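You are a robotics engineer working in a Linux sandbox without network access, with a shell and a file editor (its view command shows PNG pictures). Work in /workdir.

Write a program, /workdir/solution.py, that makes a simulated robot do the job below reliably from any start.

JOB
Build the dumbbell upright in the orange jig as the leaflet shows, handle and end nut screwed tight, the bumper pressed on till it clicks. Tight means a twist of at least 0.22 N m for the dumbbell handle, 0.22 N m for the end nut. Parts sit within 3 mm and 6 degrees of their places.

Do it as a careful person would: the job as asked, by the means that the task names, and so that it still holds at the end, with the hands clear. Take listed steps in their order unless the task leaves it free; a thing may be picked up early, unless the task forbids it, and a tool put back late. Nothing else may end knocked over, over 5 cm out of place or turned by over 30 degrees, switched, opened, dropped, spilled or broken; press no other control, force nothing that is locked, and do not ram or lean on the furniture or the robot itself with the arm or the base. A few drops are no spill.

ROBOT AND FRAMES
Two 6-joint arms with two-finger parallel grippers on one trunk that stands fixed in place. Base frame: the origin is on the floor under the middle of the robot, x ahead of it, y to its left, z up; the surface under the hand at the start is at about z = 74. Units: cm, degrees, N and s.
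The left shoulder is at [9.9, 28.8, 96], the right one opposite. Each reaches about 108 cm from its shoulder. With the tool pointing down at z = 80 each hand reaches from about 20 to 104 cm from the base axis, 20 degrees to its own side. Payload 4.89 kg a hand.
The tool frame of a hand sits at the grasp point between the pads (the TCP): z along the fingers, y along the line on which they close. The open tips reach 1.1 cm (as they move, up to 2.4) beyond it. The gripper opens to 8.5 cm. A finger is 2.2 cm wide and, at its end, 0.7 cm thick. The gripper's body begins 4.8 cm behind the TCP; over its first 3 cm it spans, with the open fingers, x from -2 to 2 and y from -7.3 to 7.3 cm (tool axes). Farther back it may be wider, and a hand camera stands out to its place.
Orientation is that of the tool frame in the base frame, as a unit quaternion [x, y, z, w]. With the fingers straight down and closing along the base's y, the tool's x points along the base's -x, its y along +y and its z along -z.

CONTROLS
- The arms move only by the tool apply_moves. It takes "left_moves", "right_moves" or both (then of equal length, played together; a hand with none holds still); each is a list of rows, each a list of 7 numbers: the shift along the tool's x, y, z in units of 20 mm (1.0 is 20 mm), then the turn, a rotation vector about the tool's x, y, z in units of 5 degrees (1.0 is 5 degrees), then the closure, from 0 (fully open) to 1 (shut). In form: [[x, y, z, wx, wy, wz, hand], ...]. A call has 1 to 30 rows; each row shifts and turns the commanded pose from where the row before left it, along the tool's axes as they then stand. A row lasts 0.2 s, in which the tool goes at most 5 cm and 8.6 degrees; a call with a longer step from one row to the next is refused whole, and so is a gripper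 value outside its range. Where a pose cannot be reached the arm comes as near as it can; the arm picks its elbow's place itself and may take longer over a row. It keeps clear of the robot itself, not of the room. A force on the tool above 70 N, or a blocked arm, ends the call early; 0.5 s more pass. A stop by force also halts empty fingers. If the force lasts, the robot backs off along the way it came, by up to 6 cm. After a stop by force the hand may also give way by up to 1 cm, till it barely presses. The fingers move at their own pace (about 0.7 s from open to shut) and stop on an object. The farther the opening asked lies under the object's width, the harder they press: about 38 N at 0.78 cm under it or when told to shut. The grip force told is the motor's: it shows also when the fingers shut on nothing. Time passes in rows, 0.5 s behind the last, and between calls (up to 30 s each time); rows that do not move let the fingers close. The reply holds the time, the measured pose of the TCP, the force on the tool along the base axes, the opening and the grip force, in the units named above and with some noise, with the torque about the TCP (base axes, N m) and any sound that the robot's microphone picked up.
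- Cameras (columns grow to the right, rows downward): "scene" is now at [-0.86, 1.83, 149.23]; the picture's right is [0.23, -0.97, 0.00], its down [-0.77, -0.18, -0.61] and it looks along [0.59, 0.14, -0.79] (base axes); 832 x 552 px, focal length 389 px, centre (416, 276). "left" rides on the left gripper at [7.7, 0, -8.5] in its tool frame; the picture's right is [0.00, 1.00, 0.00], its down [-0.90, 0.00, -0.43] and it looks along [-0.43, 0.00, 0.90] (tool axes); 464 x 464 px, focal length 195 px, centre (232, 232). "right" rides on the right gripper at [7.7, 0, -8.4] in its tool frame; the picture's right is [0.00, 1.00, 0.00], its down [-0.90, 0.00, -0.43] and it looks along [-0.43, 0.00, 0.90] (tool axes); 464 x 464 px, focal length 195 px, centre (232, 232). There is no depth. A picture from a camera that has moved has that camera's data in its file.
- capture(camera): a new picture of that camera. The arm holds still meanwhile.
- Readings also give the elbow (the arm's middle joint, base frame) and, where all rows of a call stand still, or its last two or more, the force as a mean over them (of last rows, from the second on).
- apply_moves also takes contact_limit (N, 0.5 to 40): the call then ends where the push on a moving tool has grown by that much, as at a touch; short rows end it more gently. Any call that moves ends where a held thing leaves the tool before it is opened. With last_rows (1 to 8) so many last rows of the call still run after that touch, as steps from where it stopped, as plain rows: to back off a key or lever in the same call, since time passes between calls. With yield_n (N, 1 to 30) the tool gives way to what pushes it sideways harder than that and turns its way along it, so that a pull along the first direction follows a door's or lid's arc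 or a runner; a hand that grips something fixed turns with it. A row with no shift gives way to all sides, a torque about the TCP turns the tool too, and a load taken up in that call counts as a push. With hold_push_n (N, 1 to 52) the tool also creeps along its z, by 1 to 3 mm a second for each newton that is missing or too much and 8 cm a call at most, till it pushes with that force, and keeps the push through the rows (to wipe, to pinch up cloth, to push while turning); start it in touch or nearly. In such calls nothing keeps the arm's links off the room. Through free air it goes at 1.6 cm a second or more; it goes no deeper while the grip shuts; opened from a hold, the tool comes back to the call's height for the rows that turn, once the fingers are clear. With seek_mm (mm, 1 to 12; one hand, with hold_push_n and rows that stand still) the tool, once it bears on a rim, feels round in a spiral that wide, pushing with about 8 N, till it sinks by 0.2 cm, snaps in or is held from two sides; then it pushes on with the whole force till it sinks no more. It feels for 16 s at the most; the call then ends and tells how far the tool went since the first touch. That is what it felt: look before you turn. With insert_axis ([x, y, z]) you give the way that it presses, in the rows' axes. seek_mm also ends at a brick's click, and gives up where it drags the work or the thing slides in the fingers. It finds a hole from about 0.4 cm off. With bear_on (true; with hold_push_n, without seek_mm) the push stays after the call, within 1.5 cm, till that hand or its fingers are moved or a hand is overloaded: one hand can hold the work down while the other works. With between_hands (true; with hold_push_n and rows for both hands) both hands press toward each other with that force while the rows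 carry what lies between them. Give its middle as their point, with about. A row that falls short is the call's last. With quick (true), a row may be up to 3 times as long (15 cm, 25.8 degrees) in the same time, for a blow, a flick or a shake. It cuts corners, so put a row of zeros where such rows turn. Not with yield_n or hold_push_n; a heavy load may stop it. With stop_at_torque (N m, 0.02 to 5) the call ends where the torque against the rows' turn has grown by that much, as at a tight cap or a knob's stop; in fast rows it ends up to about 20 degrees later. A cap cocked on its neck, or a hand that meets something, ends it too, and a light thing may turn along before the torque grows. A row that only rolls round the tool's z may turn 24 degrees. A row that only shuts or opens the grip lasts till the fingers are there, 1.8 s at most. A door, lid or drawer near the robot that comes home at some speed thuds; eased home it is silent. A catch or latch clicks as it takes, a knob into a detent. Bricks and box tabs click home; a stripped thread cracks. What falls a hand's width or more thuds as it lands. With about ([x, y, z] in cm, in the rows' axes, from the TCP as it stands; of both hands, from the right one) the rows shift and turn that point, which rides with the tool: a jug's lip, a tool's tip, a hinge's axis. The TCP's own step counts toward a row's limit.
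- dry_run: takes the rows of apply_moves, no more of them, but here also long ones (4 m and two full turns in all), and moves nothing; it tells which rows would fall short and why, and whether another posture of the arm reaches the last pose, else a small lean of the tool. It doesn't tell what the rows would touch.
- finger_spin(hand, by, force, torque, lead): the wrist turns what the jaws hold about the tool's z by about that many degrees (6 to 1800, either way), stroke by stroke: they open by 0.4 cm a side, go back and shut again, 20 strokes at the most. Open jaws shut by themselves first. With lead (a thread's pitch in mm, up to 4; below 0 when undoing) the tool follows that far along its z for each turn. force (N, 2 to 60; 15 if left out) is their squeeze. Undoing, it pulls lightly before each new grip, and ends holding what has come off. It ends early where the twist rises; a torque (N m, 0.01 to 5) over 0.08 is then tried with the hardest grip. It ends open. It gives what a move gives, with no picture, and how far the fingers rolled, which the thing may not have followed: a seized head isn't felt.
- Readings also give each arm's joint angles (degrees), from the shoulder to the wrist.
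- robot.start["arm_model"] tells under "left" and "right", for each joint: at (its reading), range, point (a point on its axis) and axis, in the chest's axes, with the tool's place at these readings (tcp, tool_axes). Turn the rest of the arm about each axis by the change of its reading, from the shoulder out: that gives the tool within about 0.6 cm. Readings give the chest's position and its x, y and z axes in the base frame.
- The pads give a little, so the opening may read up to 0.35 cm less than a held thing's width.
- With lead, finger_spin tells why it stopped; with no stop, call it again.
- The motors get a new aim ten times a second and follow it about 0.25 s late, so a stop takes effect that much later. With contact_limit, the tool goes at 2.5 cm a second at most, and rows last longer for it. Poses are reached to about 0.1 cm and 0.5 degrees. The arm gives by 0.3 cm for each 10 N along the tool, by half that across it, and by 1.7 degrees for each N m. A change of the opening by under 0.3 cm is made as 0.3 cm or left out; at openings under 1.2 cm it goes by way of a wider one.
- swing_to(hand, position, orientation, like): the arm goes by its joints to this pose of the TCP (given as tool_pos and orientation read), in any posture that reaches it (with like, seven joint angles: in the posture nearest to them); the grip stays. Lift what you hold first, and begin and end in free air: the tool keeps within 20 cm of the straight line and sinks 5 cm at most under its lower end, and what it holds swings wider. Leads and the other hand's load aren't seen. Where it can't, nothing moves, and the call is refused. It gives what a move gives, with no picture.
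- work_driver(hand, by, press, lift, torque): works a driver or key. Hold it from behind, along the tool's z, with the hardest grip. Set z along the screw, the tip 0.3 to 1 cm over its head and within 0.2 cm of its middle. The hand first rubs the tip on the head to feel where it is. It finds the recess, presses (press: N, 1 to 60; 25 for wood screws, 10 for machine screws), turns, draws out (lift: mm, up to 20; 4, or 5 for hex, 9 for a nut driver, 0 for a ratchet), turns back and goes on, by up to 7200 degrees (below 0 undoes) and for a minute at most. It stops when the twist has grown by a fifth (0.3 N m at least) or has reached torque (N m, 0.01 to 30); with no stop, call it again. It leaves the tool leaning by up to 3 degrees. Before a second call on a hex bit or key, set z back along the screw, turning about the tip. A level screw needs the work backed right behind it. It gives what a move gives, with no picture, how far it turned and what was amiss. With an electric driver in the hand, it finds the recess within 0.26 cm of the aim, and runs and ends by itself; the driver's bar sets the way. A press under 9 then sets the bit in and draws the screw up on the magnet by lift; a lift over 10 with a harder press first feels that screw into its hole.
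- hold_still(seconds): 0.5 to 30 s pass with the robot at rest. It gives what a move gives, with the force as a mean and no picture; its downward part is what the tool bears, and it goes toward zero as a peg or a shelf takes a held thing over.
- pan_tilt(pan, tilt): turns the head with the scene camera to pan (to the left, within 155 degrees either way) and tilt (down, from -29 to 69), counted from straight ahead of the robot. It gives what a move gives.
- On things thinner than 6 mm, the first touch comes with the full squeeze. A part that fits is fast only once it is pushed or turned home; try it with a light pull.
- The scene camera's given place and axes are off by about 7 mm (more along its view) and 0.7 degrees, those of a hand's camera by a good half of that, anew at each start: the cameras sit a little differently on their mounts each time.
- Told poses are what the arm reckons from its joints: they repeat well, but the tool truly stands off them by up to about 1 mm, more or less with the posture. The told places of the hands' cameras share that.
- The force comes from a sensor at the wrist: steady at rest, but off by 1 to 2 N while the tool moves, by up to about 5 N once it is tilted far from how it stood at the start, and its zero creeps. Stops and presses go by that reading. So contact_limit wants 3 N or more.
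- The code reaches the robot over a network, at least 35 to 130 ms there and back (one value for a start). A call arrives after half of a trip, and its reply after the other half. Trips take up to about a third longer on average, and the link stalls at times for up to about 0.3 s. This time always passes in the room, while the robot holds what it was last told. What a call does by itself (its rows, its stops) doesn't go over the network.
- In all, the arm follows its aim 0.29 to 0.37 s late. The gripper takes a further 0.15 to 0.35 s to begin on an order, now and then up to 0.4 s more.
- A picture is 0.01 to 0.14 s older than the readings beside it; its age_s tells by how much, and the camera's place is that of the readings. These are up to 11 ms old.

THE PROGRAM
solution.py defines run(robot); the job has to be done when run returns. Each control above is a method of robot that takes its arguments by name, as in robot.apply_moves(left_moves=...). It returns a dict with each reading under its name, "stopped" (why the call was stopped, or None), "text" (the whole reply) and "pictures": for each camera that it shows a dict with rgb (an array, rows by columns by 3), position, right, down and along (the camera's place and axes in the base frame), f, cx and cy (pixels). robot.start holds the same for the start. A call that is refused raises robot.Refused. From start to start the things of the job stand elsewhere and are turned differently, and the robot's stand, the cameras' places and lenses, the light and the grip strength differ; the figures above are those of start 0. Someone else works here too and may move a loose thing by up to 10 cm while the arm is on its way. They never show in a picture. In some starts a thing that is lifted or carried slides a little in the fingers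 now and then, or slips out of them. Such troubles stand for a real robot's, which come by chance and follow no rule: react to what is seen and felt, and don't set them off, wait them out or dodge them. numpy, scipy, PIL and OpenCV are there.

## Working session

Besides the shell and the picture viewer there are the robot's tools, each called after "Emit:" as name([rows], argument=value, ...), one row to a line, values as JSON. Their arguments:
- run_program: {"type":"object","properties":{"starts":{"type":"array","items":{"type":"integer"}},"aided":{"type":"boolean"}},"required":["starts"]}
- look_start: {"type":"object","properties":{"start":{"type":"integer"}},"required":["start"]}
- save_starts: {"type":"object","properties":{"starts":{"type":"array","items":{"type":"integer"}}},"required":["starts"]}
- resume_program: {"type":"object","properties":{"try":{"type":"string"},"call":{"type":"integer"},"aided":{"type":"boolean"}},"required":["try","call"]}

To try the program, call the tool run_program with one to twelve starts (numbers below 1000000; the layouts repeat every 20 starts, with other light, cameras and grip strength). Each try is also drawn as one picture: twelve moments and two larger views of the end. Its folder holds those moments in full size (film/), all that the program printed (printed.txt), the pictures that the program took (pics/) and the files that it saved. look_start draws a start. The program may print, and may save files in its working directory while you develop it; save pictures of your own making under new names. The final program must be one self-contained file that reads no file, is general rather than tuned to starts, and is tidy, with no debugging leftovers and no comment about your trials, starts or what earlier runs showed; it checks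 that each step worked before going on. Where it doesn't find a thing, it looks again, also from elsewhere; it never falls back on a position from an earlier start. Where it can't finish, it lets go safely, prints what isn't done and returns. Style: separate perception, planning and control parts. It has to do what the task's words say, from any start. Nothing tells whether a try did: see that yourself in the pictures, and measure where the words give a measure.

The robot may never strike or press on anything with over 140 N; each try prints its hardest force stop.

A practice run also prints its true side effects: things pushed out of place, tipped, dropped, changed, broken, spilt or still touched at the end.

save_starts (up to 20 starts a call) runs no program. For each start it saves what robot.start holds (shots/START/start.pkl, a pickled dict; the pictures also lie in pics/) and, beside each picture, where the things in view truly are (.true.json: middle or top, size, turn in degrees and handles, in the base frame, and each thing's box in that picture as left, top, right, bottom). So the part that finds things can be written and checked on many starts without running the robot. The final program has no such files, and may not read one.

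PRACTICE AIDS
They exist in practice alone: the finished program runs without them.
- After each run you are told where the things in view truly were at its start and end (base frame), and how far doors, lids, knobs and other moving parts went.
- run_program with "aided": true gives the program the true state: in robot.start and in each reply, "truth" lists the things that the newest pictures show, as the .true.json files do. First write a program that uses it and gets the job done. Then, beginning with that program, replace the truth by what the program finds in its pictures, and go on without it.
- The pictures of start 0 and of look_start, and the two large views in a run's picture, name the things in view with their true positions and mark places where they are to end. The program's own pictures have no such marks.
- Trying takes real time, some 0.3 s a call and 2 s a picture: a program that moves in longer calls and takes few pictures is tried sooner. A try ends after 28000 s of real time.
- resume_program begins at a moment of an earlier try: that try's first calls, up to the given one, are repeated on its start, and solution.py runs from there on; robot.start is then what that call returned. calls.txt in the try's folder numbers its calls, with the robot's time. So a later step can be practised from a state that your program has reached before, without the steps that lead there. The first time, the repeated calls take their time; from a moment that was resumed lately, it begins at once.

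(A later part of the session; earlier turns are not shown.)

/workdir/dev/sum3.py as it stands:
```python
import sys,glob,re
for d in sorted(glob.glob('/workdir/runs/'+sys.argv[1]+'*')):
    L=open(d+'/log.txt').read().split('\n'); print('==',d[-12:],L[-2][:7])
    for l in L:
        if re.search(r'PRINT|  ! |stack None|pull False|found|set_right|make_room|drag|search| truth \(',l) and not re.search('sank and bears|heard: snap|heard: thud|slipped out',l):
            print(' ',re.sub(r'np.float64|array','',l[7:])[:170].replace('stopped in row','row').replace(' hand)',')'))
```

Emit:
run_program(starts=[3152,3153,3154,3155,3156,3157,3158,3159,3160,3161,3162,3163])

```text
start 3152: the program ran to its end; ended at 765 s after 400 calls; force stops 0; side effects: none; picture: runs/041_start3152/film.png
truly, at the start (base frame, cm): studded head middle [52.4, 25.7, 77.8], turned -105.0 degrees; green weight disc middle [56.4, -2.1, 74.5], turned -140.0 degrees; yellow weight disc middle [55.6, 36.4, 74.5], turned 76.0 degrees; blue weight disc middle [46.4, -6.4, 74.6], turned -6.0 degrees; red weight disc middle [39.1, 43.5, 74.7], turned 117.0 degrees; red weight disc middle [68.0, 49.4, 74.7], turned 155.0 degrees; blue weight disc middle [66.5, 4.2, 74.6], turned 80.0 degrees; yellow weight disc middle [65.0, 31.3, 74.5], turned 124.0 degrees; green weight disc middle [43.3, 23.6, 74.5], turned -118.0 degrees; dumbbell handle middle [60.4, -23.0, 75.9], turned -100.0 degrees; end nut middle [73.1, -6.0, 75.2], turned 142.0 degrees; end bumper middle [34.5, 22.6, 74.6], turned 145.0 degrees; leaflet middle [87.2, 38.8, 87.3], turned -89.0 degrees
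truly, at the end (base frame, cm): studded head middle [57.8, 18.8, 78.4], turned -94.0 degrees; green weight disc middle [57.8, 18.9, 76.9], turned -130.0 degrees; yellow weight disc middle [57.8, 18.8, 77.9], turned 53.0 degrees; blue weight disc middle [57.8, 18.8, 79.1], turned 18.0 degrees; red weight disc middle [57.8, 18.8, 93.4], turned 83.0 degrees; red weight disc middle [57.8, 18.9, 80.4], turned 122.0 degrees; blue weight disc middle [57.8, 18.8, 94.7], turned 31.0 degrees; yellow weight disc middle [57.8, 18.8, 95.8], turned 124.0 degrees; green weight disc middle [57.8, 18.7, 96.9], turned -123.0 degrees; dumbbell handle middle [57.8, 18.8, 89.8], turned -76.0 degrees; end nut middle [57.8, 18.8, 98.6], turned -165.0 degrees; end bumper middle [57.8, 18.8, 99.8], turned 69.0 degrees
the dumbbell is built

start 3153: the program ran to its end; ended at 731 s after 378 calls; force stops 0; side effects: none; picture: runs/041_start3153/film.png
truly, at the start (base frame, cm): studded head middle [61.4, 2.3, 77.8], turned 61.0 degrees; green weight disc middle [63.8, -7.7, 74.5], turned -117.0 degrees; yellow weight disc middle [51.4, 8.8, 74.5], turned 43.0 degrees; blue weight disc middle [78.0, -12.0, 74.6], turned -138.0 degrees; red weight disc middle [73.7, 20.0, 74.7], turned -91.0 degrees; red weight disc middle [53.0, 32.3, 74.7], turned -137.0 degrees; blue weight disc middle [55.9, -9.3, 74.6], turned 77.0 degrees; yellow weight disc middle [64.1, 36.5, 74.5], turned -172.0 degrees; green weight disc middle [61.0, -25.3, 74.5], turned 71.0 degrees; dumbbell handle middle [81.1, 8.8, 75.9], turned -19.0 degrees; end nut middle [86.9, 1.6, 75.2], turned 9.0 degrees; end bumper middle [46.1, -1.1, 74.6], turned -46.0 degrees; leaflet middle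 [89.2, 36.2, 87.3], turned -89.0 degrees
truly, at the end (base frame, cm): green weight disc middle [62.8, 13.9, 96.9], turned -163.0 degrees; yellow weight disc middle [62.8, 13.9, 95.8], turned -20.0 degrees; blue weight disc middle [62.9, 13.8, 79.1], turned -118.0 degrees; red weight disc middle [62.9, 13.8, 93.4], turned -99.0 degrees; red weight disc middle [62.8, 13.8, 80.4], turned -159.0 degrees; blue weight disc middle [62.8, 13.8, 94.7], turned 30.0 degrees; yellow weight disc middle [62.8, 13.8, 77.9], turned 162.0 degrees; green weight disc middle [62.8, 13.8, 76.9], turned 93.0 degrees; dumbbell handle middle [62.8, 13.8, 89.8], turned -99.0 degrees; end nut middle [62.8, 13.8, 98.6], turned 83.0 degrees; end bumper middle [62.8, 13.8, 99.8], turned -26.0 degrees
the dumbbell is built

start 3154: the program ran to its end; ended at 785 s after 389 calls; force stops 0; side effects: none; picture: runs/041_start3154/film.png
truly, at the start (base frame, cm): studded head middle [52.0, -5.7, 77.8], turned -16.0 degrees; green weight disc middle [65.5, -5.6, 74.5], turned -103.0 degrees; yellow weight disc middle [60.8, 26.0, 74.5], turned -158.0 degrees; blue weight disc middle [50.0, 3.0, 74.6], turned -82.0 degrees; red weight disc middle [63.3, 43.9, 74.7], turned -94.0 degrees; red weight disc middle [66.4, 15.3, 74.7], turned 1.0 degrees; blue weight disc middle [38.5, -16.5, 74.6], turned -89.0 degrees; yellow weight disc middle [39.8, 36.5, 74.5], turned -23.0 degrees; green weight disc middle [40.5, -6.7, 74.5], turned -20.0 degrees; dumbbell handle middle [79.8, -15.7, 75.9], turned -141.0 degrees; end nut middle [51.8, 20.9, 75.2], turned 91.0 degrees; end bumper middle [73.1, -2.6, 74.6], turned -29.0 degrees; leaflet middle [85.9, 23.0,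 87.3], turned -91.0 degrees
truly, at the end (base frame, cm): studded head middle [57.8, 3.8, 78.4], turned -34.0 degrees; green weight disc middle [57.8, 3.7, 96.9], turned -106.0 degrees; yellow weight disc middle [57.8, 3.7, 95.8], turned 179.0 degrees; blue weight disc middle [57.7, 3.8, 79.1], turned -92.0 degrees; red weight disc middle [57.8, 3.8, 80.4], turned -138.0 degrees; red weight disc middle [57.8, 3.8, 93.4], turned -14.0 degrees; blue weight disc middle [57.8, 3.8, 94.7], turned -80.0 degrees; yellow weight disc middle [57.8, 3.8, 77.9], turned -54.0 degrees; green weight disc middle [57.8, 3.8, 76.9], turned -6.0 degrees; dumbbell handle middle [57.8, 3.8, 89.8], turned -135.0 degrees; end nut middle [57.8, 3.8, 98.6], turned 10.0 degrees; end bumper middle [57.8, 3.8, 99.8], turned -19.0 degrees
the dumbbell is built

start 3155: the program ran to its end; ended at 692 s after 350 calls; force stops 0; side effects: none; picture: runs/041_start3155/film.png
truly, at the start (base frame, cm): studded head middle [67.2, 19.0, 77.8], turned 95.0 degrees; green weight disc middle [72.7, 6.3, 74.5], turned -126.0 degrees; yellow weight disc middle [65.8, 59.5, 74.5], turned 46.0 degrees; blue weight disc middle [62.7, 4.9, 74.6], turned -49.0 degrees; red weight disc middle [50.1, 36.9, 74.7], turned -26.0 degrees; red weight disc middle [62.0, 34.9, 74.7], turned 155.0 degrees; blue weight disc middle [64.7, -15.5, 74.6], turned 137.0 degrees; yellow weight disc middle [44.2, 60.5, 74.5], turned -128.0 degrees; green weight disc middle [75.3, -14.1, 74.5], turned 49.0 degrees; dumbbell handle middle [48.9, -3.6, 75.9], turned 33.0 degrees; end nut middle [51.9, 10.0, 75.2], turned -166.0 degrees; end bumper middle [48.6, 22.0, 74.6], turned 27.0 degrees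; leaflet middle [83.3, 36.3, 87.3], turned -89.0 degrees
truly, at the end (base frame, cm): green weight disc middle [57.9, 18.9, 96.9], turned -174.0 degrees; yellow weight disc middle [57.8, 18.9, 95.8], turned 0.0 degrees; blue weight disc middle [57.9, 18.9, 94.7], turned -101.0 degrees; red weight disc middle [57.9, 18.9, 80.4], turned -50.0 degrees; red weight disc middle [57.8, 18.9, 93.4], turned 136.0 degrees; blue weight disc middle [57.8, 18.9, 79.1], turned 158.0 degrees; yellow weight disc middle [57.8, 18.9, 77.9], turned 174.0 degrees; green weight disc middle [57.8, 18.9, 76.9], turned 73.0 degrees; dumbbell handle middle [57.8, 18.8, 89.8], turned -67.0 degrees; end nut middle [57.8, 18.8, 98.6], turned -94.0 degrees; end bumper middle [57.8, 18.8, 99.8], turned 25.0 degrees
the dumbbell is built

start 3156: the program ran to its end; ended at 746 s after 371 calls; force stops 0; side effects: none; picture: runs/041_start3156/film.png
truly, at the start (base frame, cm): studded head middle [75.2, 18.7, 77.8], turned -167.0 degrees; green weight disc middle [79.8, -3.5, 74.5], turned 163.0 degrees; yellow weight disc middle [65.2, 46.5, 74.5], turned 20.0 degrees; blue weight disc middle [52.4, -14.9, 74.6], turned -24.0 degrees; red weight disc middle [58.1, 27.7, 74.7], turned 152.0 degrees; red weight disc middle [69.3, 36.5, 74.7], turned 174.0 degrees; blue weight disc middle [49.6, 6.2, 74.6], turned -179.0 degrees; yellow weight disc middle [44.3, 50.5, 74.5], turned 124.0 degrees; green weight disc middle [53.6, -4.2, 74.5], turned -36.0 degrees; dumbbell handle middle [73.0, 7.0, 75.9], turned -11.0 degrees; end nut middle [77.4, -19.6, 75.2], turned -24.0 degrees; end bumper middle [68.6, 28.4, 74.6], turned -119.0 degrees; leaflet middle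 [89.7, 33.2, 87.3], turned -89.0 degrees
truly, at the end (base frame, cm): green weight disc middle [62.7, 13.8, 76.9], turned 176.0 degrees; yellow weight disc middle [62.8, 13.8, 95.8], turned -13.0 degrees; blue weight disc middle [62.8, 13.8, 79.1], turned -1.0 degrees; red weight disc middle [62.8, 13.8, 93.4], turned 137.0 degrees; red weight disc middle [62.8, 13.8, 80.4], turned 149.0 degrees; blue weight disc middle [62.8, 13.8, 94.7], turned 122.0 degrees; yellow weight disc middle [62.8, 13.8, 77.9], turned 74.0 degrees; green weight disc middle [62.8, 13.8, 96.9], turned -84.0 degrees; dumbbell handle middle [62.8, 13.8, 89.8], turned -100.0 degrees; end nut middle [62.8, 13.8, 98.6], turned 70.0 degrees; end bumper middle [62.8, 13.8, 99.8], turned -132.0 degrees
the dumbbell is built

start 3157: the program ran to its end; ended at 826 s after 431 calls; force stops 0; side effects: none; picture: runs/041_start3157/film.png
truly, at the start (base frame, cm): studded head middle [63.2, 27.1, 77.8], turned 27.0 degrees; green weight disc middle [65.2, -23.6, 74.5], turned -9.0 degrees; yellow weight disc middle [55.2, 0.5, 74.5], turned -84.0 degrees; blue weight disc middle [85.6, -8.4, 74.6], turned 26.0 degrees; red weight disc middle [63.6, -15.0, 74.7], turned 82.0 degrees; red weight disc middle [71.5, 20.4, 74.7], turned -109.0 degrees; blue weight disc middle [47.1, -11.6, 74.6], turned -143.0 degrees; yellow weight disc middle [54.7, 11.7, 74.5], turned -87.0 degrees; green weight disc middle [84.8, -30.7, 74.5], turned -100.0 degrees; dumbbell handle middle [72.1, -45.2, 75.9], turned -64.0 degrees; end nut middle [92.9, -18.7, 75.2], turned 0.0 degrees; end bumper middle [74.5, 6.8, 74.6], turned 139.0 degrees
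truly, at the end (base frame, cm): green weight disc middle [67.8, -1.2, 96.9], turned 12.0 degrees; yellow weight disc middle [67.8, -1.2, 95.8], turned -82.0 degrees; blue weight disc middle [67.8, -1.2, 94.7], turned 35.0 degrees; red weight disc middle [67.8, -1.2, 93.4], turned 91.0 degrees; red weight disc middle [67.8, -1.2, 80.4], turned -130.0 degrees; blue weight disc middle [67.8, -1.2, 79.1], turned -146.0 degrees; yellow weight disc middle [67.9, -1.2, 77.9], turned -104.0 degrees; green weight disc middle [67.9, -1.2, 76.9], turned -79.0 degrees; dumbbell handle middle [67.8, -1.2, 89.8], turned -93.0 degrees; end nut middle [67.8, -1.2, 98.6], turned 45.0 degrees; end bumper middle [67.8, -1.2, 99.8], turned 141.0 degrees
the dumbbell is built

start 3158: the program ran to its end; ended at 798 s after 400 calls; force stops 0; side effects: none; picture: runs/041_start3158/film.png
truly, at the start (base frame, cm): studded head middle [57.7, 6.1, 77.8], turned 116.0 degrees; green weight disc middle [54.9, -6.1, 74.5], turned -124.0 degrees; yellow weight disc middle [55.2, 18.4, 74.5], turned -25.0 degrees; blue weight disc middle [80.3, -19.2, 74.6], turned 113.0 degrees; red weight disc middle [77.8, 2.8, 74.7], turned 138.0 degrees; red weight disc middle [75.3, 23.2, 74.7], turned -158.0 degrees; blue weight disc middle [74.5, -10.8, 74.6], turned 97.0 degrees; yellow weight disc middle [63.8, 32.3, 74.5], turned -128.0 degrees; green weight disc middle [63.4, -20.1, 74.5], turned -148.0 degrees; dumbbell handle middle [66.7, -30.1, 75.9], turned 108.0 degrees; end nut middle [77.0, -34.1, 75.2], turned 106.0 degrees; end bumper middle [46.9, -33.7, 74.6], turned 128.0 degrees
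truly, at the end (base frame, cm): green weight disc middle [67.8, -1.2, 76.9], turned -128.0 degrees; yellow weight disc middle [67.9, -1.1, 95.8], turned 160.0 degrees; blue weight disc middle [67.8, -1.3, 79.1], turned 126.0 degrees; red weight disc middle [67.8, -1.3, 80.4], turned 129.0 degrees; red weight disc middle [67.9, -1.2, 93.4], turned -180.0 degrees; blue weight disc middle [67.9, -1.2, 94.7], turned 114.0 degrees; yellow weight disc middle [67.9, -1.2, 77.9], turned -151.0 degrees; green weight disc middle [67.9, -1.2, 96.9], turned -134.0 degrees; dumbbell handle middle [67.8, -1.2, 89.8], turned -104.0 degrees; end nut middle [67.8, -1.2, 98.6], turned 179.0 degrees; end bumper middle [67.8, -1.2, 99.8], turned 156.0 degrees
the dumbbell is built

start 3159: the program ran to its end; ended at 869 s after 436 calls; force stops 0; side effects: none; picture: runs/041_start3159/film.png
truly, at the start (base frame, cm): studded head middle [57.7, -11.8, 77.8], turned 163.0 degrees; green weight disc middle [83.5, -2.1, 74.5], turned 129.0 degrees; yellow weight disc middle [69.9, 36.2, 74.5], turned -145.0 degrees; blue weight disc middle [43.7, 6.0, 74.6], turned -13.0 degrees; red weight disc middle [53.0, 41.0, 74.7], turned -119.0 degrees; red weight disc middle [62.8, 45.5, 74.7], turned -108.0 degrees; blue weight disc middle [65.3, -2.0, 74.6], turned -108.0 degrees; yellow weight disc middle [40.5, 32.7, 74.5], turned -76.0 degrees; green weight disc middle [57.7, -30.3, 74.5], turned -95.0 degrees; dumbbell handle middle [66.7, 21.7, 75.9], turned 117.0 degrees; end nut middle [48.2, 27.1, 75.2], turned 97.0 degrees; end bumper middle [41.4, 19.0, 74.6], turned -169.0 degrees; leaflet middle [86.6, 33.1, 87.3], turned -90.0 degrees
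truly, at the end (base frame, cm): green weight disc middle [57.9, 8.8, 96.9], turned 143.0 degrees; yellow weight disc middle [57.8, 8.8, 77.9], turned -175.0 degrees; blue weight disc middle [57.8, 8.8, 79.1], turned -7.0 degrees; red weight disc middle [57.8, 8.8, 93.4], turned -146.0 degrees; red weight disc middle [57.8, 8.8, 80.4], turned -146.0 degrees; blue weight disc middle [57.8, 8.8, 94.7], turned -80.0 degrees; yellow weight disc middle [57.9, 8.8, 95.8], turned -85.0 degrees; green weight disc middle [57.8, 8.8, 76.9], turned -70.0 degrees; dumbbell handle middle [57.8, 8.8, 89.8], turned -122.0 degrees; end nut middle [57.8, 8.8, 98.6], turned 137.0 degrees; end bumper middle [57.8, 8.8, 99.8], turned -174.0 degrees
the dumbbell is built

start 3160: the program ran to its end; ended at 839 s after 427 calls; force stops 0; side effects: none; picture: runs/041_start3160/film.png
truly, at the start (base frame, cm): studded head middle [62.7, 31.7, 77.8], turned 178.0 degrees; green weight disc middle [91.4, -11.0, 74.5], turned 171.0 degrees; yellow weight disc middle [70.6, 38.7, 74.5], turned 90.0 degrees; blue weight disc middle [44.5, 18.1, 74.6], turned 34.0 degrees; red weight disc middle [45.3, 28.1, 74.7], turned -100.0 degrees; red weight disc middle [53.3, 40.7, 74.7], turned 162.0 degrees; blue weight disc middle [75.7, 9.4, 74.6], turned -131.0 degrees; yellow weight disc middle [54.8, 21.1, 74.5], turned 140.0 degrees; green weight disc middle [74.6, -18.5, 74.5], turned -112.0 degrees; dumbbell handle middle [48.0, -13.0, 75.9], turned -124.0 degrees; end nut middle [77.8, 19.2, 75.2], turned 140.0 degrees; end bumper middle [48.9, 9.1, 74.6], turned 69.0 degrees; leaflet middle [88.4, 46.3, 87.3], turned -95.0 degrees
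truly, at the end (base frame, cm): green weight disc middle [67.7, 18.8, 96.9], turned -173.0 degrees; yellow weight disc middle [67.8, 18.8, 77.9], turned 67.0 degrees; blue weight disc middle [67.8, 18.9, 94.7], turned 39.0 degrees; red weight disc middle [67.7, 18.8, 93.4], turned -114.0 degrees; red weight disc middle [67.8, 18.9, 80.4], turned 133.0 degrees; blue weight disc middle [67.8, 18.8, 79.1], turned -128.0 degrees; yellow weight disc middle [67.8, 18.8, 95.8], turned 134.0 degrees; green weight disc middle [67.8, 18.8, 76.9], turned -170.0 degrees; dumbbell handle middle [67.8, 18.8, 89.8], turned -107.0 degrees; end nut middle [67.8, 18.8, 98.6], turned -171.0 degrees; end bumper middle [67.8, 18.8, 99.8], turned 84.0 degrees
the dumbbell is built

start 3161: the program ran to its end; ended at 753 s after 368 calls; force stops 0; side effects: none; picture: runs/041_start3161/film.png
truly, at the start (base frame, cm): studded head middle [64.9, 22.5, 77.8], turned 130.0 degrees; green weight disc middle [55.2, 13.1, 74.5], turned 78.0 degrees; yellow weight disc middle [53.7, 25.8, 74.5], turned 62.0 degrees; blue weight disc middle [50.7, -24.0, 74.6], turned 30.0 degrees; red weight disc middle [55.3, 45.1, 74.7], turned 105.0 degrees; red weight disc middle [43.5, 21.9, 74.7], turned -2.0 degrees; blue weight disc middle [48.9, -4.2, 74.6], turned -178.0 degrees; yellow weight disc middle [64.7, 33.0, 74.5], turned 66.0 degrees; green weight disc middle [67.2, -24.5, 74.5], turned 3.0 degrees; dumbbell handle middle [70.6, 15.0, 75.9], turned -119.0 degrees; end nut middle [53.7, 5.3, 75.2], turned -66.0 degrees; end bumper middle [63.8, -1.6, 74.6], turned 116.0 degrees; leaflet middle [90.9, 34.9, 87.3], turned -90.0 degrees
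truly, at the end (base frame, cm): studded head middle [62.8, 13.8, 78.4], turned 87.0 degrees; green weight disc middle [62.9, 13.8, 76.9], turned 70.0 degrees; yellow weight disc middle [62.9, 13.8, 95.8], turned 49.0 degrees; blue weight disc middle [62.8, 13.8, 79.1], turned 54.0 degrees; red weight disc middle [62.8, 13.8, 80.4], turned 67.0 degrees; red weight disc middle [62.8, 13.8, 93.4], turned -8.0 degrees; blue weight disc middle [62.9, 13.8, 94.7], turned -160.0 degrees; yellow weight disc middle [62.9, 13.8, 77.9], turned 42.0 degrees; green weight disc middle [62.9, 13.8, 96.9], turned -28.0 degrees; dumbbell handle middle [62.8, 13.8, 89.8], turned -68.0 degrees; end nut middle [62.8, 13.8, 98.6], turned 10.0 degrees; end bumper middle [62.8, 13.8, 99.8], turned 66.0 degrees
the dumbbell is built

start 3162: the program ran to its end; ended at 675 s after 346 calls; force stops 0; side effects: none; picture: runs/041_start3162/film.png
truly, at the start (base frame, cm): studded head middle [54.5, 26.0, 77.8], turned 159.0 degrees; green weight disc middle [47.8, -2.1, 74.5], turned -110.0 degrees; yellow weight disc middle [66.4, 10.3, 74.5], turned -158.0 degrees; blue weight disc middle [50.5, -10.8, 74.6], turned 21.0 degrees; red weight disc middle [56.7, 37.4, 74.7], turned 164.0 degrees; red weight disc middle [70.0, 31.2, 74.7], turned 37.0 degrees; blue weight disc middle [65.2, -2.8, 74.6], turned -65.0 degrees; yellow weight disc middle [36.4, 29.1, 74.5], turned -165.0 degrees; green weight disc middle [61.6, -15.2, 74.5], turned -79.0 degrees; dumbbell handle middle [86.2, -15.8, 75.9], turned -154.0 degrees; end nut middle [39.3, 11.3, 75.2], turned -165.0 degrees; end bumper middle [70.0, -28.0, 74.6], turned 60.0 degrees; leaflet middle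 [85.7, 23.8, 87.3], turned -90.0 degrees
truly, at the end (base frame, cm): studded head middle [57.8, 3.8, 78.4], turned 146.0 degrees; green weight disc middle [57.7, 3.8, 96.9], turned -111.0 degrees; yellow weight disc middle [57.7, 3.8, 95.8], turned -168.0 degrees; blue weight disc middle [57.9, 3.8, 79.1], turned 31.0 degrees; red weight disc middle [57.9, 3.8, 80.4], turned 126.0 degrees; red weight disc middle [57.7, 3.8, 93.4], turned 9.0 degrees; blue weight disc middle [57.7, 3.8, 94.7], turned -61.0 degrees; yellow weight disc middle [57.9, 3.8, 77.9], turned 165.0 degrees; green weight disc middle [57.9, 3.8, 76.9], turned -66.0 degrees; dumbbell handle middle [57.8, 3.8, 89.8], turned -106.0 degrees; end nut middle [57.8, 3.8, 98.6], turned -109.0 degrees; end bumper middle [57.8, 3.8, 99.8], turned 89.0 degrees
the dumbbell is built

start 3163: the program ran to its end; ended at 718 s after 357 calls; force stops 0; side effects: none; picture: runs/041_start3163/film.png
truly, at the start (base frame, cm): studded head middle [55.6, 31.9, 77.8], turned -45.0 degrees; green weight disc middle [68.3, -6.7, 74.5], turned -87.0 degrees; yellow weight disc middle [61.4, 14.5, 74.5], turned 63.0 degrees; blue weight disc middle [87.9, -9.3, 74.6], turned 156.0 degrees; red weight disc middle [76.5, -4.2, 74.7], turned 108.0 degrees; red weight disc middle [72.2, 33.7, 74.7], turned 103.0 degrees; blue weight disc middle [55.2, -6.1, 74.6], turned -156.0 degrees; yellow weight disc middle [78.2, 20.6, 74.5], turned -59.0 degrees; green weight disc middle [79.0, -16.1, 74.5], turned 47.0 degrees; dumbbell handle middle [65.3, -21.2, 75.9], turned 145.0 degrees; end nut middle [80.1, -31.3, 75.2], turned -2.0 degrees; end bumper middle [56.5, 7.3, 74.6], turned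 9.0 degrees; leaflet middle [96.5, 20.8, 87.3], turned -87.0 degrees
truly, at the end (base frame, cm): green weight disc middle [67.8, 3.8, 96.9], turned -91.0 degrees; yellow weight disc middle [67.8, 3.7, 95.8], turned 55.0 degrees; blue weight disc middle [67.9, 3.8, 79.1], turned 166.0 degrees; red weight disc middle [67.8, 3.7, 93.4], turned 105.0 degrees; red weight disc middle [67.8, 3.8, 80.4], turned 74.0 degrees; blue weight disc middle [67.8, 3.8, 94.7], turned -155.0 degrees; yellow weight disc middle [67.9, 3.8, 77.9], turned -78.0 degrees; dumbbell handle middle [67.8, 3.8, 89.8], turned -100.0 degrees; end nut middle [67.8, 3.8, 98.6], turned 61.0 degrees; end bumper middle [67.8, 3.8, 99.8], turned 10.0 degrees
the dumbbell is built
```

```bash
cd /workdir; python dev/sum3.py 041 | grep -v "set_right handle\|is built" | cut -c1-140
```

```text
== 41_start3152  764.5 
  c257 found ('yellow', ([61.72, 29.6 ]), -21, 0, 0.0, (35.3))
== 41_start3153  730.9 
  c160 PRINT step 6: the handle part has slid far in the fingers
  c162 PRINT step 6: the handle part is fast on the stack
== 41_start3154  785.4 
  c74 PRINT step 3: there is no room to grip the yellow part
  c258   ! left row 3 (left): the held thing left the tool [] [51.8  20.78 81.21] 2.93
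  c271 found ('nut', ([51.72, 18.28]), 78, 90, 0.0, (15.4))
  c271 set_right nut [51.72 18.28]
  c289 found ('nut', ([49.5 , 21.36]), -68, 0, 0.0, (23.1))
== 41_start3155  691.9 
  c112   ! left row 3 (left): the held thing left the tool [] [50.15 36.91 80.91] 3.84
  c124 found ('red', ([49.8 , 37.28]), -31, 0, 0.0, (41.6))
== 41_start3156  746.4 
== 41_start3157  826.4 
  c48 PRINT step 1: the fingers did not close on the head part
  c204   ! right row 3 (right): the held thing left the tool [] [ 63.52 -14.98  80.9 ] 4.39
  c218 found ('red', ([ 63.5 , -15.02]), 154, 0, 0.0, (41.0))
  c278   ! right row 3 (right): the held thing left the tool [] [ 65.12 -23.67  81.13] 3.57
  c290 found ('green', ([ 65.46, -23.59]), -50, 0, 0.0, (31.4))
  c300   ! right row 3 (right): the held thing left the tool [] [ 65.5  -23.61  81.11] 3.57
  c312 found ('green', ([ 65.33, -23.72]), -99, 0, 0.0, (31.4))
== 41_start3158  798.0 
  c48 PRINT step 1: the fingers did not close on the head part
  c69 PRINT step 2: there is no room to grip the green part
  c96   ! left row 5 (left): the held thing left the tool [] [65.7  16.23 83.41] 3.07
  c107 found ('yellow', ([64.84, 23.58]), 36, 0, 0.0, (35.2))
  c270 found ('yellow', ([76.85,  7.83]), -167, 0, 0.0, (34.6))
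== 41_start3159  869.4 
  c65   ! right row 3 (right): the held thing left the tool [] [ 57.76 -21.12  82.34] 2.11
  c77 found ('green', ([ 57.81, -28.01]), 64, 0, 0.0, (31.5))
  c161 PRINT step 6: the handle part has slid far in the fingers
  c163 PRINT step 6: the handle part is fast on the stack
  c227 PRINT step 8: the fingers did not close on the blue part
  c240 found ('blue', ([70.11, -4.05]), 162, 0, 0.0, (37.4))
  c263 found ('blue', ([65.51, -4.45]), 81, 0, 0.0, (37.5))
  c304 found ('yellow', ([46.45, 13.84]), 85, 0, 0.0, (33.7))
== 41_start3160  838.7 
  c108   ! left row 2 (left): the held thing left the tool [] [75.78  9.32 86.09] 4.45
  c119 found ('blue', ([76.95,  7.79]), 52, 0, 0.0, (38.0))
  c181   ! left row 9 (left): the held thing left the tool [] [50.02 -9.51 86.04] 0.00
  c192 found ('handle', ([ 37.69, -14.22]), -85, 90, 0.0, (32.4))
== 41_start3161  752.9 
  c44 PRINT step 1: the head part is not as it was seen
== 41_start3162  675.3 
== 41_start3163  718.0 
```

Emit:
run_program(starts=[3164,3165,3166,3167,3168,3169,3170,3171,3176,3180,3187,3193])

```text
start 3164: the program ran to its end; ended at 811 s after 411 calls; force stops 0; side effects: none; picture: runs/042_start3164/film.png
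truly, at the start (base frame, cm): studded head middle [69.5, 17.8, 77.8], turned -83.0 degrees; green weight disc middle [67.5, -1.5, 74.5], turned -65.0 degrees; yellow weight disc middle [68.2, 28.3, 74.5], turned 85.0 degrees; blue weight disc middle [54.6, -26.4, 74.6], turned 6.0 degrees; red weight disc middle [53.8, 53.0, 74.7], turned -28.0 degrees; red weight disc middle [44.1, 29.9, 74.7], turned 1.0 degrees; blue weight disc middle [44.7, 7.7, 74.6], turned 170.0 degrees; yellow weight disc middle [54.6, 40.9, 74.5], turned -9.0 degrees; green weight disc middle [53.0, 2.5, 74.5], turned -177.0 degrees; dumbbell handle middle [44.7, -10.3, 75.9], turned -128.0 degrees; end nut middle [51.5, 17.5, 75.2], turned -64.0 degrees; end bumper middle [64.8, -17.4, 74.6], turned 144.0 degrees; leaflet middle [85.9, 25.3, 87.3], turned -92.0 degrees
truly, at the end (base frame, cm): studded head middle [57.8, 13.8, 78.4], turned -94.0 degrees; green weight disc middle [57.8, 13.8, 76.9], turned -59.0 degrees; yellow weight disc middle [57.8, 13.8, 77.9], turned 66.0 degrees; blue weight disc middle [57.8, 13.7, 79.1], turned 33.0 degrees; red weight disc middle [57.8, 13.7, 80.4], turned -76.0 degrees; red weight disc middle [57.8, 13.8, 93.4], turned -17.0 degrees; blue weight disc middle [57.8, 13.8, 94.7], turned 178.0 degrees; yellow weight disc middle [57.8, 13.9, 95.8], turned -22.0 degrees; green weight disc middle [57.8, 13.8, 96.9], turned -173.0 degrees; dumbbell handle middle [57.8, 13.8, 89.8], turned -153.0 degrees; end nut middle [57.8, 13.8, 98.6], turned -45.0 degrees; end bumper middle [57.8, 13.8, 99.8], turned 170.0 degrees
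the dumbbell is built

start 3165: the program ran to its end; ended at 745 s after 370 calls; force stops 0; side effects: none; picture: runs/042_start3165/film.png
truly, at the start (base frame, cm): studded head middle [50.4, 49.6, 77.8], turned 96.0 degrees; green weight disc middle [36.5, 10.8, 74.5], turned -1.0 degrees; yellow weight disc middle [46.0, 28.4, 74.5], turned -113.0 degrees; blue weight disc middle [35.2, -20.1, 74.6], turned -31.0 degrees; red weight disc middle [68.5, 50.3, 74.7], turned 45.0 degrees; red weight disc middle [65.9, 24.1, 74.7], turned 83.0 degrees; blue weight disc middle [50.0, 16.1, 74.6], turned -89.0 degrees; yellow weight disc middle [56.3, 37.8, 74.5], turned -92.0 degrees; green weight disc middle [54.0, -11.5, 74.5], turned -77.0 degrees; dumbbell handle middle [71.5, -4.7, 75.9], turned -32.0 degrees; end nut middle [69.1, 15.7, 75.2], turned -36.0 degrees; end bumper middle [73.2, 8.1, 74.6], turned -81.0 degrees; leaflet middle [85.4, 35.1, 87.3], turned -94.0 degrees
truly, at the end (base frame, cm): green weight disc middle [57.9, 13.7, 96.9], turned 10.0 degrees; yellow weight disc middle [57.9, 13.8, 95.8], turned -129.0 degrees; blue weight disc middle [57.9, 13.7, 94.7], turned 5.0 degrees; red weight disc middle [57.9, 13.8, 80.4], turned 7.0 degrees; red weight disc middle [57.9, 13.7, 93.4], turned 71.0 degrees; blue weight disc middle [57.9, 13.8, 79.1], turned -92.0 degrees; yellow weight disc middle [57.9, 13.8, 77.9], turned -121.0 degrees; green weight disc middle [57.9, 13.8, 76.9], turned -57.0 degrees; dumbbell handle middle [57.8, 13.8, 89.8], turned -106.0 degrees; end nut middle [57.8, 13.8, 98.6], turned 13.0 degrees; end bumper middle [57.8, 13.8, 99.8], turned -71.0 degrees
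the dumbbell is built

start 3166: the program ran to its end; ended at 703 s after 356 calls; force stops 0; side effects: none; picture: runs/042_start3166/film.png
truly, at the start (base frame, cm): studded head middle [64.0, 2.9, 77.8], turned 146.0 degrees; green weight disc middle [42.1, 1.6, 74.5], turned -133.0 degrees; yellow weight disc middle [69.2, 42.1, 74.5], turned -41.0 degrees; blue weight disc middle [64.5, -7.5, 74.6], turned -102.0 degrees; red weight disc middle [60.9, 31.6, 74.7], turned 144.0 degrees; red weight disc middle [70.3, 22.8, 74.7], turned 108.0 degrees; blue weight disc middle [89.1, -9.7, 74.6], turned 158.0 degrees; yellow weight disc middle [58.9, 13.5, 74.5], turned -156.0 degrees; green weight disc middle [79.2, 6.4, 74.5], turned 38.0 degrees; dumbbell handle middle [76.5, -13.3, 75.9], turned 88.0 degrees; end nut middle [54.9, -1.0, 75.2], turned -120.0 degrees; end bumper middle [75.7, 14.3, 74.6], turned -144.0 degrees
truly, at the end (base frame, cm): green weight disc middle [67.9, 8.8, 96.9], turned -118.0 degrees; yellow weight disc middle [67.9, 8.8, 77.9], turned -76.0 degrees; blue weight disc middle [67.8, 8.8, 94.7], turned -152.0 degrees; red weight disc middle [67.8, 8.8, 80.4], turned 121.0 degrees; red weight disc middle [67.7, 8.8, 93.4], turned 96.0 degrees; blue weight disc middle [67.9, 8.8, 79.1], turned 173.0 degrees; yellow weight disc middle [67.8, 8.8, 95.8], turned -165.0 degrees; green weight disc middle [67.9, 8.8, 76.9], turned 44.0 degrees; dumbbell handle middle [67.8, 8.8, 89.8], turned -106.0 degrees; end nut middle [67.8, 8.8, 98.6], turned -54.0 degrees; end bumper middle [67.8, 8.8, 99.8], turned -152.0 degrees
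the dumbbell is built

start 3167: the program ran to its end; ended at 707 s after 364 calls; force stops 0; side effects: none; picture: runs/042_start3167/film.png
truly, at the start (base frame, cm): studded head middle [78.7, 15.9, 77.8], turned -19.0 degrees; green weight disc middle [57.4, -20.9, 74.5], turned -111.0 degrees; yellow weight disc middle [53.7, 31.6, 74.5], turned -34.0 degrees; blue weight disc middle [54.9, -5.3, 74.6], turned 45.0 degrees; red weight disc middle [64.2, 45.0, 74.7], turned -8.0 degrees; red weight disc middle [65.3, 30.3, 74.7], turned -121.0 degrees; blue weight disc middle [71.8, -0.7, 74.6], turned -67.0 degrees; yellow weight disc middle [74.6, 23.9, 74.5], turned 158.0 degrees; green weight disc middle [91.8, -5.5, 74.5], turned 143.0 degrees; dumbbell handle middle [55.1, 12.0, 75.9], turned 95.0 degrees; end nut middle [87.2, 6.2, 75.2], turned 36.0 degrees; end bumper middle [79.5, 8.7, 74.6], turned -98.0 degrees; leaflet middle [95.7, 33.8, 87.3], turned -90.0 degrees; balm tin middle [63.8, -62.0, 75.1], turned -82.0 degrees
truly, at the end (base frame, cm): green weight disc middle [67.8, 13.8, 76.9], turned -85.0 degrees; yellow weight disc middle [67.9, 13.8, 77.9], turned -53.0 degrees; blue weight disc middle [67.9, 13.8, 79.1], turned 72.0 degrees; red weight disc middle [67.9, 13.8, 80.4], turned -40.0 degrees; red weight disc middle [67.8, 13.8, 93.4], turned -137.0 degrees; blue weight disc middle [67.8, 13.7, 94.7], turned -137.0 degrees; yellow weight disc middle [67.8, 13.8, 95.8], turned 148.0 degrees; green weight disc middle [67.8, 13.7, 96.9], turned 80.0 degrees; dumbbell handle middle [67.8, 13.8, 89.8], turned -132.0 degrees; end nut middle [67.8, 13.8, 98.6], turned 84.0 degrees; end bumper middle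 [67.8, 13.8, 99.8], turned -94.0 degrees
the dumbbell is built

start 3168: the program ran to its end; ended at 957 s after 468 calls; force stops 0; side effects: none; picture: runs/042_start3168/film.png
truly, at the start (base frame, cm): studded head middle [76.3, 51.8, 77.8], turned -62.0 degrees; green weight disc middle [52.6, -19.1, 74.5], turned 78.0 degrees; yellow weight disc middle [71.0, 41.2, 74.5], turned 16.0 degrees; blue weight disc middle [50.1, -3.3, 74.6], turned 82.0 degrees; red weight disc middle [63.3, 30.2, 74.7], turned -84.0 degrees; red weight disc middle [75.5, 23.1, 74.7], turned 66.0 degrees; blue weight disc middle [77.6, 12.5, 74.6], turned -48.0 degrees; yellow weight disc middle [50.6, 40.9, 74.5], turned -162.0 degrees; green weight disc middle [80.5, 2.8, 74.5], turned 91.0 degrees; dumbbell handle middle [56.7, -13.6, 75.9], turned -130.0 degrees; end nut middle [59.5, 3.3, 75.2], turned -27.0 degrees; end bumper middle [57.7, 12.7, 74.6], turned 156.0 degrees; leaflet middle [91.3, 39.4, 87.3], turned -89.0 degrees
truly, at the end (base frame, cm): green weight disc middle [62.8, 18.8, 96.9], turned -142.0 degrees; yellow weight disc middle [62.9, 18.8, 95.8], turned -7.0 degrees; blue weight disc middle [62.9, 18.8, 79.1], turned 50.0 degrees; red weight disc middle [62.8, 18.8, 93.4], turned -66.0 degrees; red weight disc middle [62.8, 18.8, 80.4], turned 62.0 degrees; blue weight disc middle [62.8, 18.7, 94.7], turned -111.0 degrees; yellow weight disc middle [62.9, 18.8, 77.9], turned 172.0 degrees; green weight disc middle [62.8, 18.8, 76.9], turned 82.0 degrees; dumbbell handle middle [62.8, 18.8, 89.8], turned -138.0 degrees; end nut middle [62.8, 18.8, 98.6], turned -166.0 degrees; end bumper middle [62.8, 18.8, 99.8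], turned 171.0 degrees
the dumbbell is built

start 3169: the program ran to its end; ended at 693 s after 359 calls; force stops 0; side effects: none; picture: runs/042_start3169/film.png
truly, at the start (base frame, cm): studded head middle [36.4, 3.5, 77.8], turned 118.0 degrees; green weight disc middle [40.7, -19.3, 74.5], turned 74.0 degrees; yellow weight disc middle [47.2, 9.9, 74.5], turned -178.0 degrees; blue weight disc middle [50.8, -18.0, 74.6], turned -144.0 degrees; red weight disc middle [64.1, 5.3, 74.7], turned 130.0 degrees; red weight disc middle [62.7, 23.8, 74.7], turned -111.0 degrees; blue weight disc middle [62.3, -29.0, 74.6], turned 14.0 degrees; yellow weight disc middle [50.6, 27.9, 74.5], turned -21.0 degrees; green weight disc middle [48.5, -1.4, 74.5], turned -166.0 degrees; dumbbell handle middle [54.0, -31.2, 75.9], turned 9.0 degrees; end nut middle [83.6, -12.6, 75.2], turned -140.0 degrees; end bumper middle [64.5, -19.1, 74.6], turned -162.0 degrees; leaflet middle [81.0, 20.8, 87.3], turned -90.0 degrees
truly, at the end (base frame, cm): studded head middle [57.8, -1.2, 78.4], turned 147.0 degrees; green weight disc middle [57.9, -1.2, 76.9], turned 91.0 degrees; yellow weight disc middle [57.8, -1.1, 95.8], turned 172.0 degrees; blue weight disc middle [57.8, -1.2, 79.1], turned -133.0 degrees; red weight disc middle [57.8, -1.1, 93.4], turned 179.0 degrees; red weight disc middle [57.8, -1.2, 80.4], turned -129.0 degrees; blue weight disc middle [57.8, -1.1, 94.7], turned 36.0 degrees; yellow weight disc middle [57.9, -1.2, 77.9], turned -53.0 degrees; green weight disc middle [57.8, -1.1, 96.9], turned -174.0 degrees; dumbbell handle middle [57.8, -1.2, 89.8], turned -102.0 degrees; end nut middle [57.8, -1.2, 98.6], turned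 -59.0 degrees; end bumper middle [57.8, -1.2, 99.8], turned -146.0 degrees
the dumbbell is built

start 3170: the program ran to its end; ended at 912 s after 453 calls; force stops 0; side effects: none; picture: runs/042_start3170/film.png
truly, at the start (base frame, cm): studded head middle [42.1, 14.2, 77.8], turned -132.0 degrees; green weight disc middle [45.6, -26.1, 74.5], turned -82.0 degrees; yellow weight disc middle [67.8, 44.8, 74.5], turned 40.0 degrees; blue weight disc middle [68.1, -15.8, 74.6], turned 107.0 degrees; red weight disc middle [42.9, 36.0, 74.7], turned 168.0 degrees; red weight disc middle [58.2, 43.2, 74.7], turned 65.0 degrees; blue weight disc middle [58.6, 1.1, 74.6], turned -147.0 degrees; yellow weight disc middle [73.4, 20.0, 74.5], turned -93.0 degrees; green weight disc middle [43.6, -6.8, 74.5], turned 159.0 degrees; dumbbell handle middle [86.3, -2.5, 75.9], turned -59.0 degrees; end nut middle [48.9, 0.8, 75.2], turned 85.0 degrees; end bumper middle [52.1, 9.1, 74.6], turned 144.0 degrees; leaflet middle [91.3, 34.5, 87.3], turned -91.0 degrees
truly, at the end (base frame, cm): green weight disc middle [62.8, 13.8, 76.9], turned -50.0 degrees; yellow weight disc middle [62.7, 13.8, 77.9], turned 8.0 degrees; blue weight disc middle [62.8, 13.9, 79.1], turned 128.0 degrees; red weight disc middle [62.8, 13.9, 80.4], turned 144.0 degrees; red weight disc middle [62.8, 13.8, 93.4], turned 32.0 degrees; blue weight disc middle [62.8, 13.8, 94.7], turned 142.0 degrees; yellow weight disc middle [62.9, 13.8, 95.8], turned -100.0 degrees; green weight disc middle [62.8, 13.8, 96.9], turned -178.0 degrees; dumbbell handle middle [62.8, 13.8, 89.8], turned -59.0 degrees; end nut middle [62.8, 13.8, 98.6], turned 131.0 degrees; end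 bumper middle [62.8, 13.8, 99.8], turned 153.0 degrees
the dumbbell is built

start 3171: the program ran to its end; ended at 675 s after 338 calls; force stops 0; side effects: none; picture: runs/042_start3171/film.png
truly, at the start (base frame, cm): studded head middle [55.8, 27.7, 77.8], turned 77.0 degrees; green weight disc middle [70.7, 0.5, 74.5], turned -175.0 degrees; yellow weight disc middle [33.5, 13.9, 74.5], turned 83.0 degrees; blue weight disc middle [45.8, -3.2, 74.6], turned -47.0 degrees; red weight disc middle [67.7, 11.8, 74.7], turned 127.0 degrees; red weight disc middle [62.4, 40.5, 74.7], turned 106.0 degrees; blue weight disc middle [41.8, -18.9, 74.6], turned -153.0 degrees; yellow weight disc middle [49.0, 40.6, 74.5], turned 86.0 degrees; green weight disc middle [60.2, -13.5, 74.5], turned -105.0 degrees; dumbbell handle middle [68.2, -27.8, 75.9], turned 81.0 degrees; end nut middle [76.8, -7.1, 75.2], turned 9.0 degrees; end bumper middle [45.9, 16.0, 74.6], turned 178.0 degrees; leaflet middle [85.1, 30.8, 87.3], turned -87.0 degrees
truly, at the end (base frame, cm): green weight disc middle [57.8, 8.9, 96.9], turned -165.0 degrees; yellow weight disc middle [57.9, 8.9, 95.8], turned 65.0 degrees; blue weight disc middle [57.8, 8.8, 94.7], turned -32.0 degrees; red weight disc middle [57.8, 8.9, 80.4], turned 119.0 degrees; red weight disc middle [57.9, 8.8, 93.4], turned 73.0 degrees; blue weight disc middle [57.9, 8.8, 79.1], turned -138.0 degrees; yellow weight disc middle [57.8, 8.8, 77.9], turned 46.0 degrees; green weight disc middle [57.8, 8.8, 76.9], turned -93.0 degrees; dumbbell handle middle [57.8, 8.8, 89.8], turned -94.0 degrees; end nut middle [57.8, 8.8, 98.6], turned 77.0 degrees; end bumper middle [57.8, 8.8, 99.8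], turned 174.0 degrees
the dumbbell is built

start 3176: the program ran to its end; ended at 927 s after 474 calls; force stops 0; side effects: none; picture: runs/042_start3176/film.png
truly, at the start (base frame, cm): studded head middle [75.2, 18.7, 77.8], turned -167.0 degrees; green weight disc middle [79.8, -3.5, 74.5], turned 163.0 degrees; yellow weight disc middle [65.2, 46.5, 74.5], turned 20.0 degrees; blue weight disc middle [52.4, -14.9, 74.6], turned -24.0 degrees; red weight disc middle [58.1, 27.7, 74.7], turned 152.0 degrees; red weight disc middle [69.3, 36.5, 74.7], turned 174.0 degrees; blue weight disc middle [49.6, 6.2, 74.6], turned -179.0 degrees; yellow weight disc middle [44.3, 50.5, 74.5], turned 124.0 degrees; green weight disc middle [53.6, -4.2, 74.5], turned -36.0 degrees; dumbbell handle middle [73.0, 7.0, 75.9], turned -11.0 degrees; end nut middle [77.4, -19.6, 75.2], turned -24.0 degrees; end bumper middle [68.6, 28.4, 74.6], turned -119.0 degrees; leaflet middle [89.7, 33.2, 87.3], turned -89.0 degrees
truly, at the end (base frame, cm): green weight disc middle [62.8, 13.8, 76.9], turned 173.0 degrees; yellow weight disc middle [62.9, 13.8, 77.9], turned -8.0 degrees; blue weight disc middle [62.9, 13.8, 79.1], turned 2.0 degrees; red weight disc middle [62.7, 13.9, 93.4], turned 136.0 degrees; red weight disc middle [62.8, 13.8, 80.4], turned 147.0 degrees; blue weight disc middle [62.7, 13.8, 94.7], turned 117.0 degrees; yellow weight disc middle [62.8, 13.8, 95.8], turned 84.0 degrees; green weight disc middle [62.8, 13.8, 96.9], turned -89.0 degrees; dumbbell handle middle [62.8, 13.8, 89.8], turned -134.0 degrees; end nut middle [62.8, 13.8, 98.6], turned 69.0 degrees; end bumper middle [62.8, 13.8, 99.9], turned -133.0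 degrees
the dumbbell is built

start 3180: the program ran to its end; ended at 750 s after 384 calls; force stops 0; side effects: none; picture: runs/042_start3180/film.png
truly, at the start (base frame, cm): studded head middle [62.7, 31.7, 77.8], turned 178.0 degrees; green weight disc middle [91.4, -11.0, 74.5], turned 171.0 degrees; yellow weight disc middle [70.6, 38.7, 74.5], turned 90.0 degrees; blue weight disc middle [44.5, 18.1, 74.6], turned 34.0 degrees; red weight disc middle [45.3, 28.1, 74.7], turned -100.0 degrees; red weight disc middle [53.3, 40.7, 74.7], turned 162.0 degrees; blue weight disc middle [75.7, 9.4, 74.6], turned -131.0 degrees; yellow weight disc middle [54.8, 21.1, 74.5], turned 140.0 degrees; green weight disc middle [74.6, -18.5, 74.5], turned -112.0 degrees; dumbbell handle middle [48.0, -13.0, 75.9], turned -124.0 degrees; end nut middle [77.8, 19.2, 75.2], turned 140.0 degrees; end bumper middle [48.9, 9.1, 74.6], turned 69.0 degrees; leaflet middle [88.4, 46.3, 87.3], turned -95.0 degrees
truly, at the end (base frame, cm): green weight disc middle [67.8, 18.8, 96.9], turned -174.0 degrees; yellow weight disc middle [67.8, 18.8, 77.9], turned 68.0 degrees; blue weight disc middle [67.8, 18.8, 94.7], turned 37.0 degrees; red weight disc middle [67.8, 18.8, 93.4], turned -111.0 degrees; red weight disc middle [67.8, 18.8, 80.4], turned 135.0 degrees; blue weight disc middle [67.8, 18.8, 79.1], turned -129.0 degrees; yellow weight disc middle [67.8, 18.8, 95.8], turned 137.0 degrees; green weight disc middle [67.8, 18.8, 76.9], turned -169.0 degrees; dumbbell handle middle [67.8, 18.8, 89.8], turned -135.0 degrees; end nut middle [67.8, 18.8, 98.6], turned -154.0 degrees; end bumper middle [67.8, 18.8, 99.8], turned 84.0 degrees
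the dumbbell is built

start 3187: the program ran to its end; ended at 739 s after 363 calls; force stops 0; side effects: none; picture: runs/042_start3187/film.png
truly, at the start (base frame, cm): studded head middle [78.7, 15.9, 77.8], turned -19.0 degrees; green weight disc middle [57.4, -20.9, 74.5], turned -111.0 degrees; yellow weight disc middle [53.7, 31.6, 74.5], turned -34.0 degrees; blue weight disc middle [54.9, -5.3, 74.6], turned 45.0 degrees; red weight disc middle [64.2, 45.0, 74.7], turned -8.0 degrees; red weight disc middle [65.3, 30.3, 74.7], turned -121.0 degrees; blue weight disc middle [71.8, -0.7, 74.6], turned -67.0 degrees; yellow weight disc middle [74.6, 23.9, 74.5], turned 158.0 degrees; green weight disc middle [91.8, -5.5, 74.5], turned 143.0 degrees; dumbbell handle middle [55.1, 12.0, 75.9], turned 95.0 degrees; end nut middle [87.2, 6.2, 75.2], turned 36.0 degrees; end bumper middle [79.5, 8.7, 74.6], turned -98.0 degrees; balm tin middle [63.8, -62.0, 75.1], turned -82.0 degrees
truly, at the end (base frame, cm): green weight disc middle [67.8, 13.8, 76.9], turned -130.0 degrees; yellow weight disc middle [67.8, 13.9, 77.9], turned -54.0 degrees; blue weight disc middle [67.8, 13.9, 79.1], turned 1.0 degrees; red weight disc middle [67.9, 13.8, 80.4], turned -41.0 degrees; red weight disc middle [67.9, 13.8, 93.4], turned -138.0 degrees; blue weight disc middle [67.9, 13.8, 94.7], turned -139.0 degrees; yellow weight disc middle [67.9, 13.8, 95.8], turned 146.0 degrees; green weight disc middle [67.8, 13.7, 96.9], turned 79.0 degrees; dumbbell handle middle [67.8, 13.8, 89.8], turned -153.0 degrees; end nut middle [67.8, 13.8, 98.6], turned 82.0 degrees; end bumper middle [67.8, 13.8, 99.8], turned -94.0 degrees
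the dumbbell is built

start 3193: the program ran to its end; ended at 1057 s after 498 calls; force stops 0; side effects: none; picture: runs/042_start3193/film.png
truly, at the start (base frame, cm): studded head middle [61.4, 2.3, 77.8], turned 61.0 degrees; green weight disc middle [63.8, -7.7, 74.5], turned -117.0 degrees; yellow weight disc middle [51.4, 8.8, 74.5], turned 43.0 degrees; blue weight disc middle [78.0, -12.0, 74.6], turned -138.0 degrees; red weight disc middle [73.7, 20.0, 74.7], turned -91.0 degrees; red weight disc middle [53.0, 32.3, 74.7], turned -137.0 degrees; blue weight disc middle [55.9, -9.3, 74.6], turned 77.0 degrees; yellow weight disc middle [64.1, 36.5, 74.5], turned -172.0 degrees; green weight disc middle [61.0, -25.3, 74.5], turned 71.0 degrees; dumbbell handle middle [81.1, 8.8, 75.9], turned -19.0 degrees; end nut middle [86.9, 1.6, 75.2], turned 9.0 degrees; end bumper middle [46.1, -1.1, 74.6], turned -46.0 degrees; leaflet middle [89.2, 36.2, 87.3], turned -89.0 degrees
truly, at the end (base frame, cm): green weight disc middle [62.8, 13.7, 96.9], turned -163.0 degrees; yellow weight disc middle [62.9, 13.7, 95.8], turned 50.0 degrees; blue weight disc middle [62.9, 13.8, 79.1], turned -115.0 degrees; red weight disc middle [62.8, 13.8, 93.4], turned -99.0 degrees; red weight disc middle [62.8, 13.7, 80.4], turned -160.0 degrees; blue weight disc middle [62.8, 13.8, 94.7], turned 27.0 degrees; yellow weight disc middle [62.9, 13.7, 77.9], turned 162.0 degrees; green weight disc middle [62.8, 13.8, 76.9], turned 99.0 degrees; dumbbell handle middle [62.8, 13.8, 89.8], turned -124.0 degrees; end nut middle [62.8, 13.8, 98.6], turned 12.0 degrees; end bumper middle [62.8, 13.8, 99.8], turned -103.0 degrees
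the dumbbell is built
```

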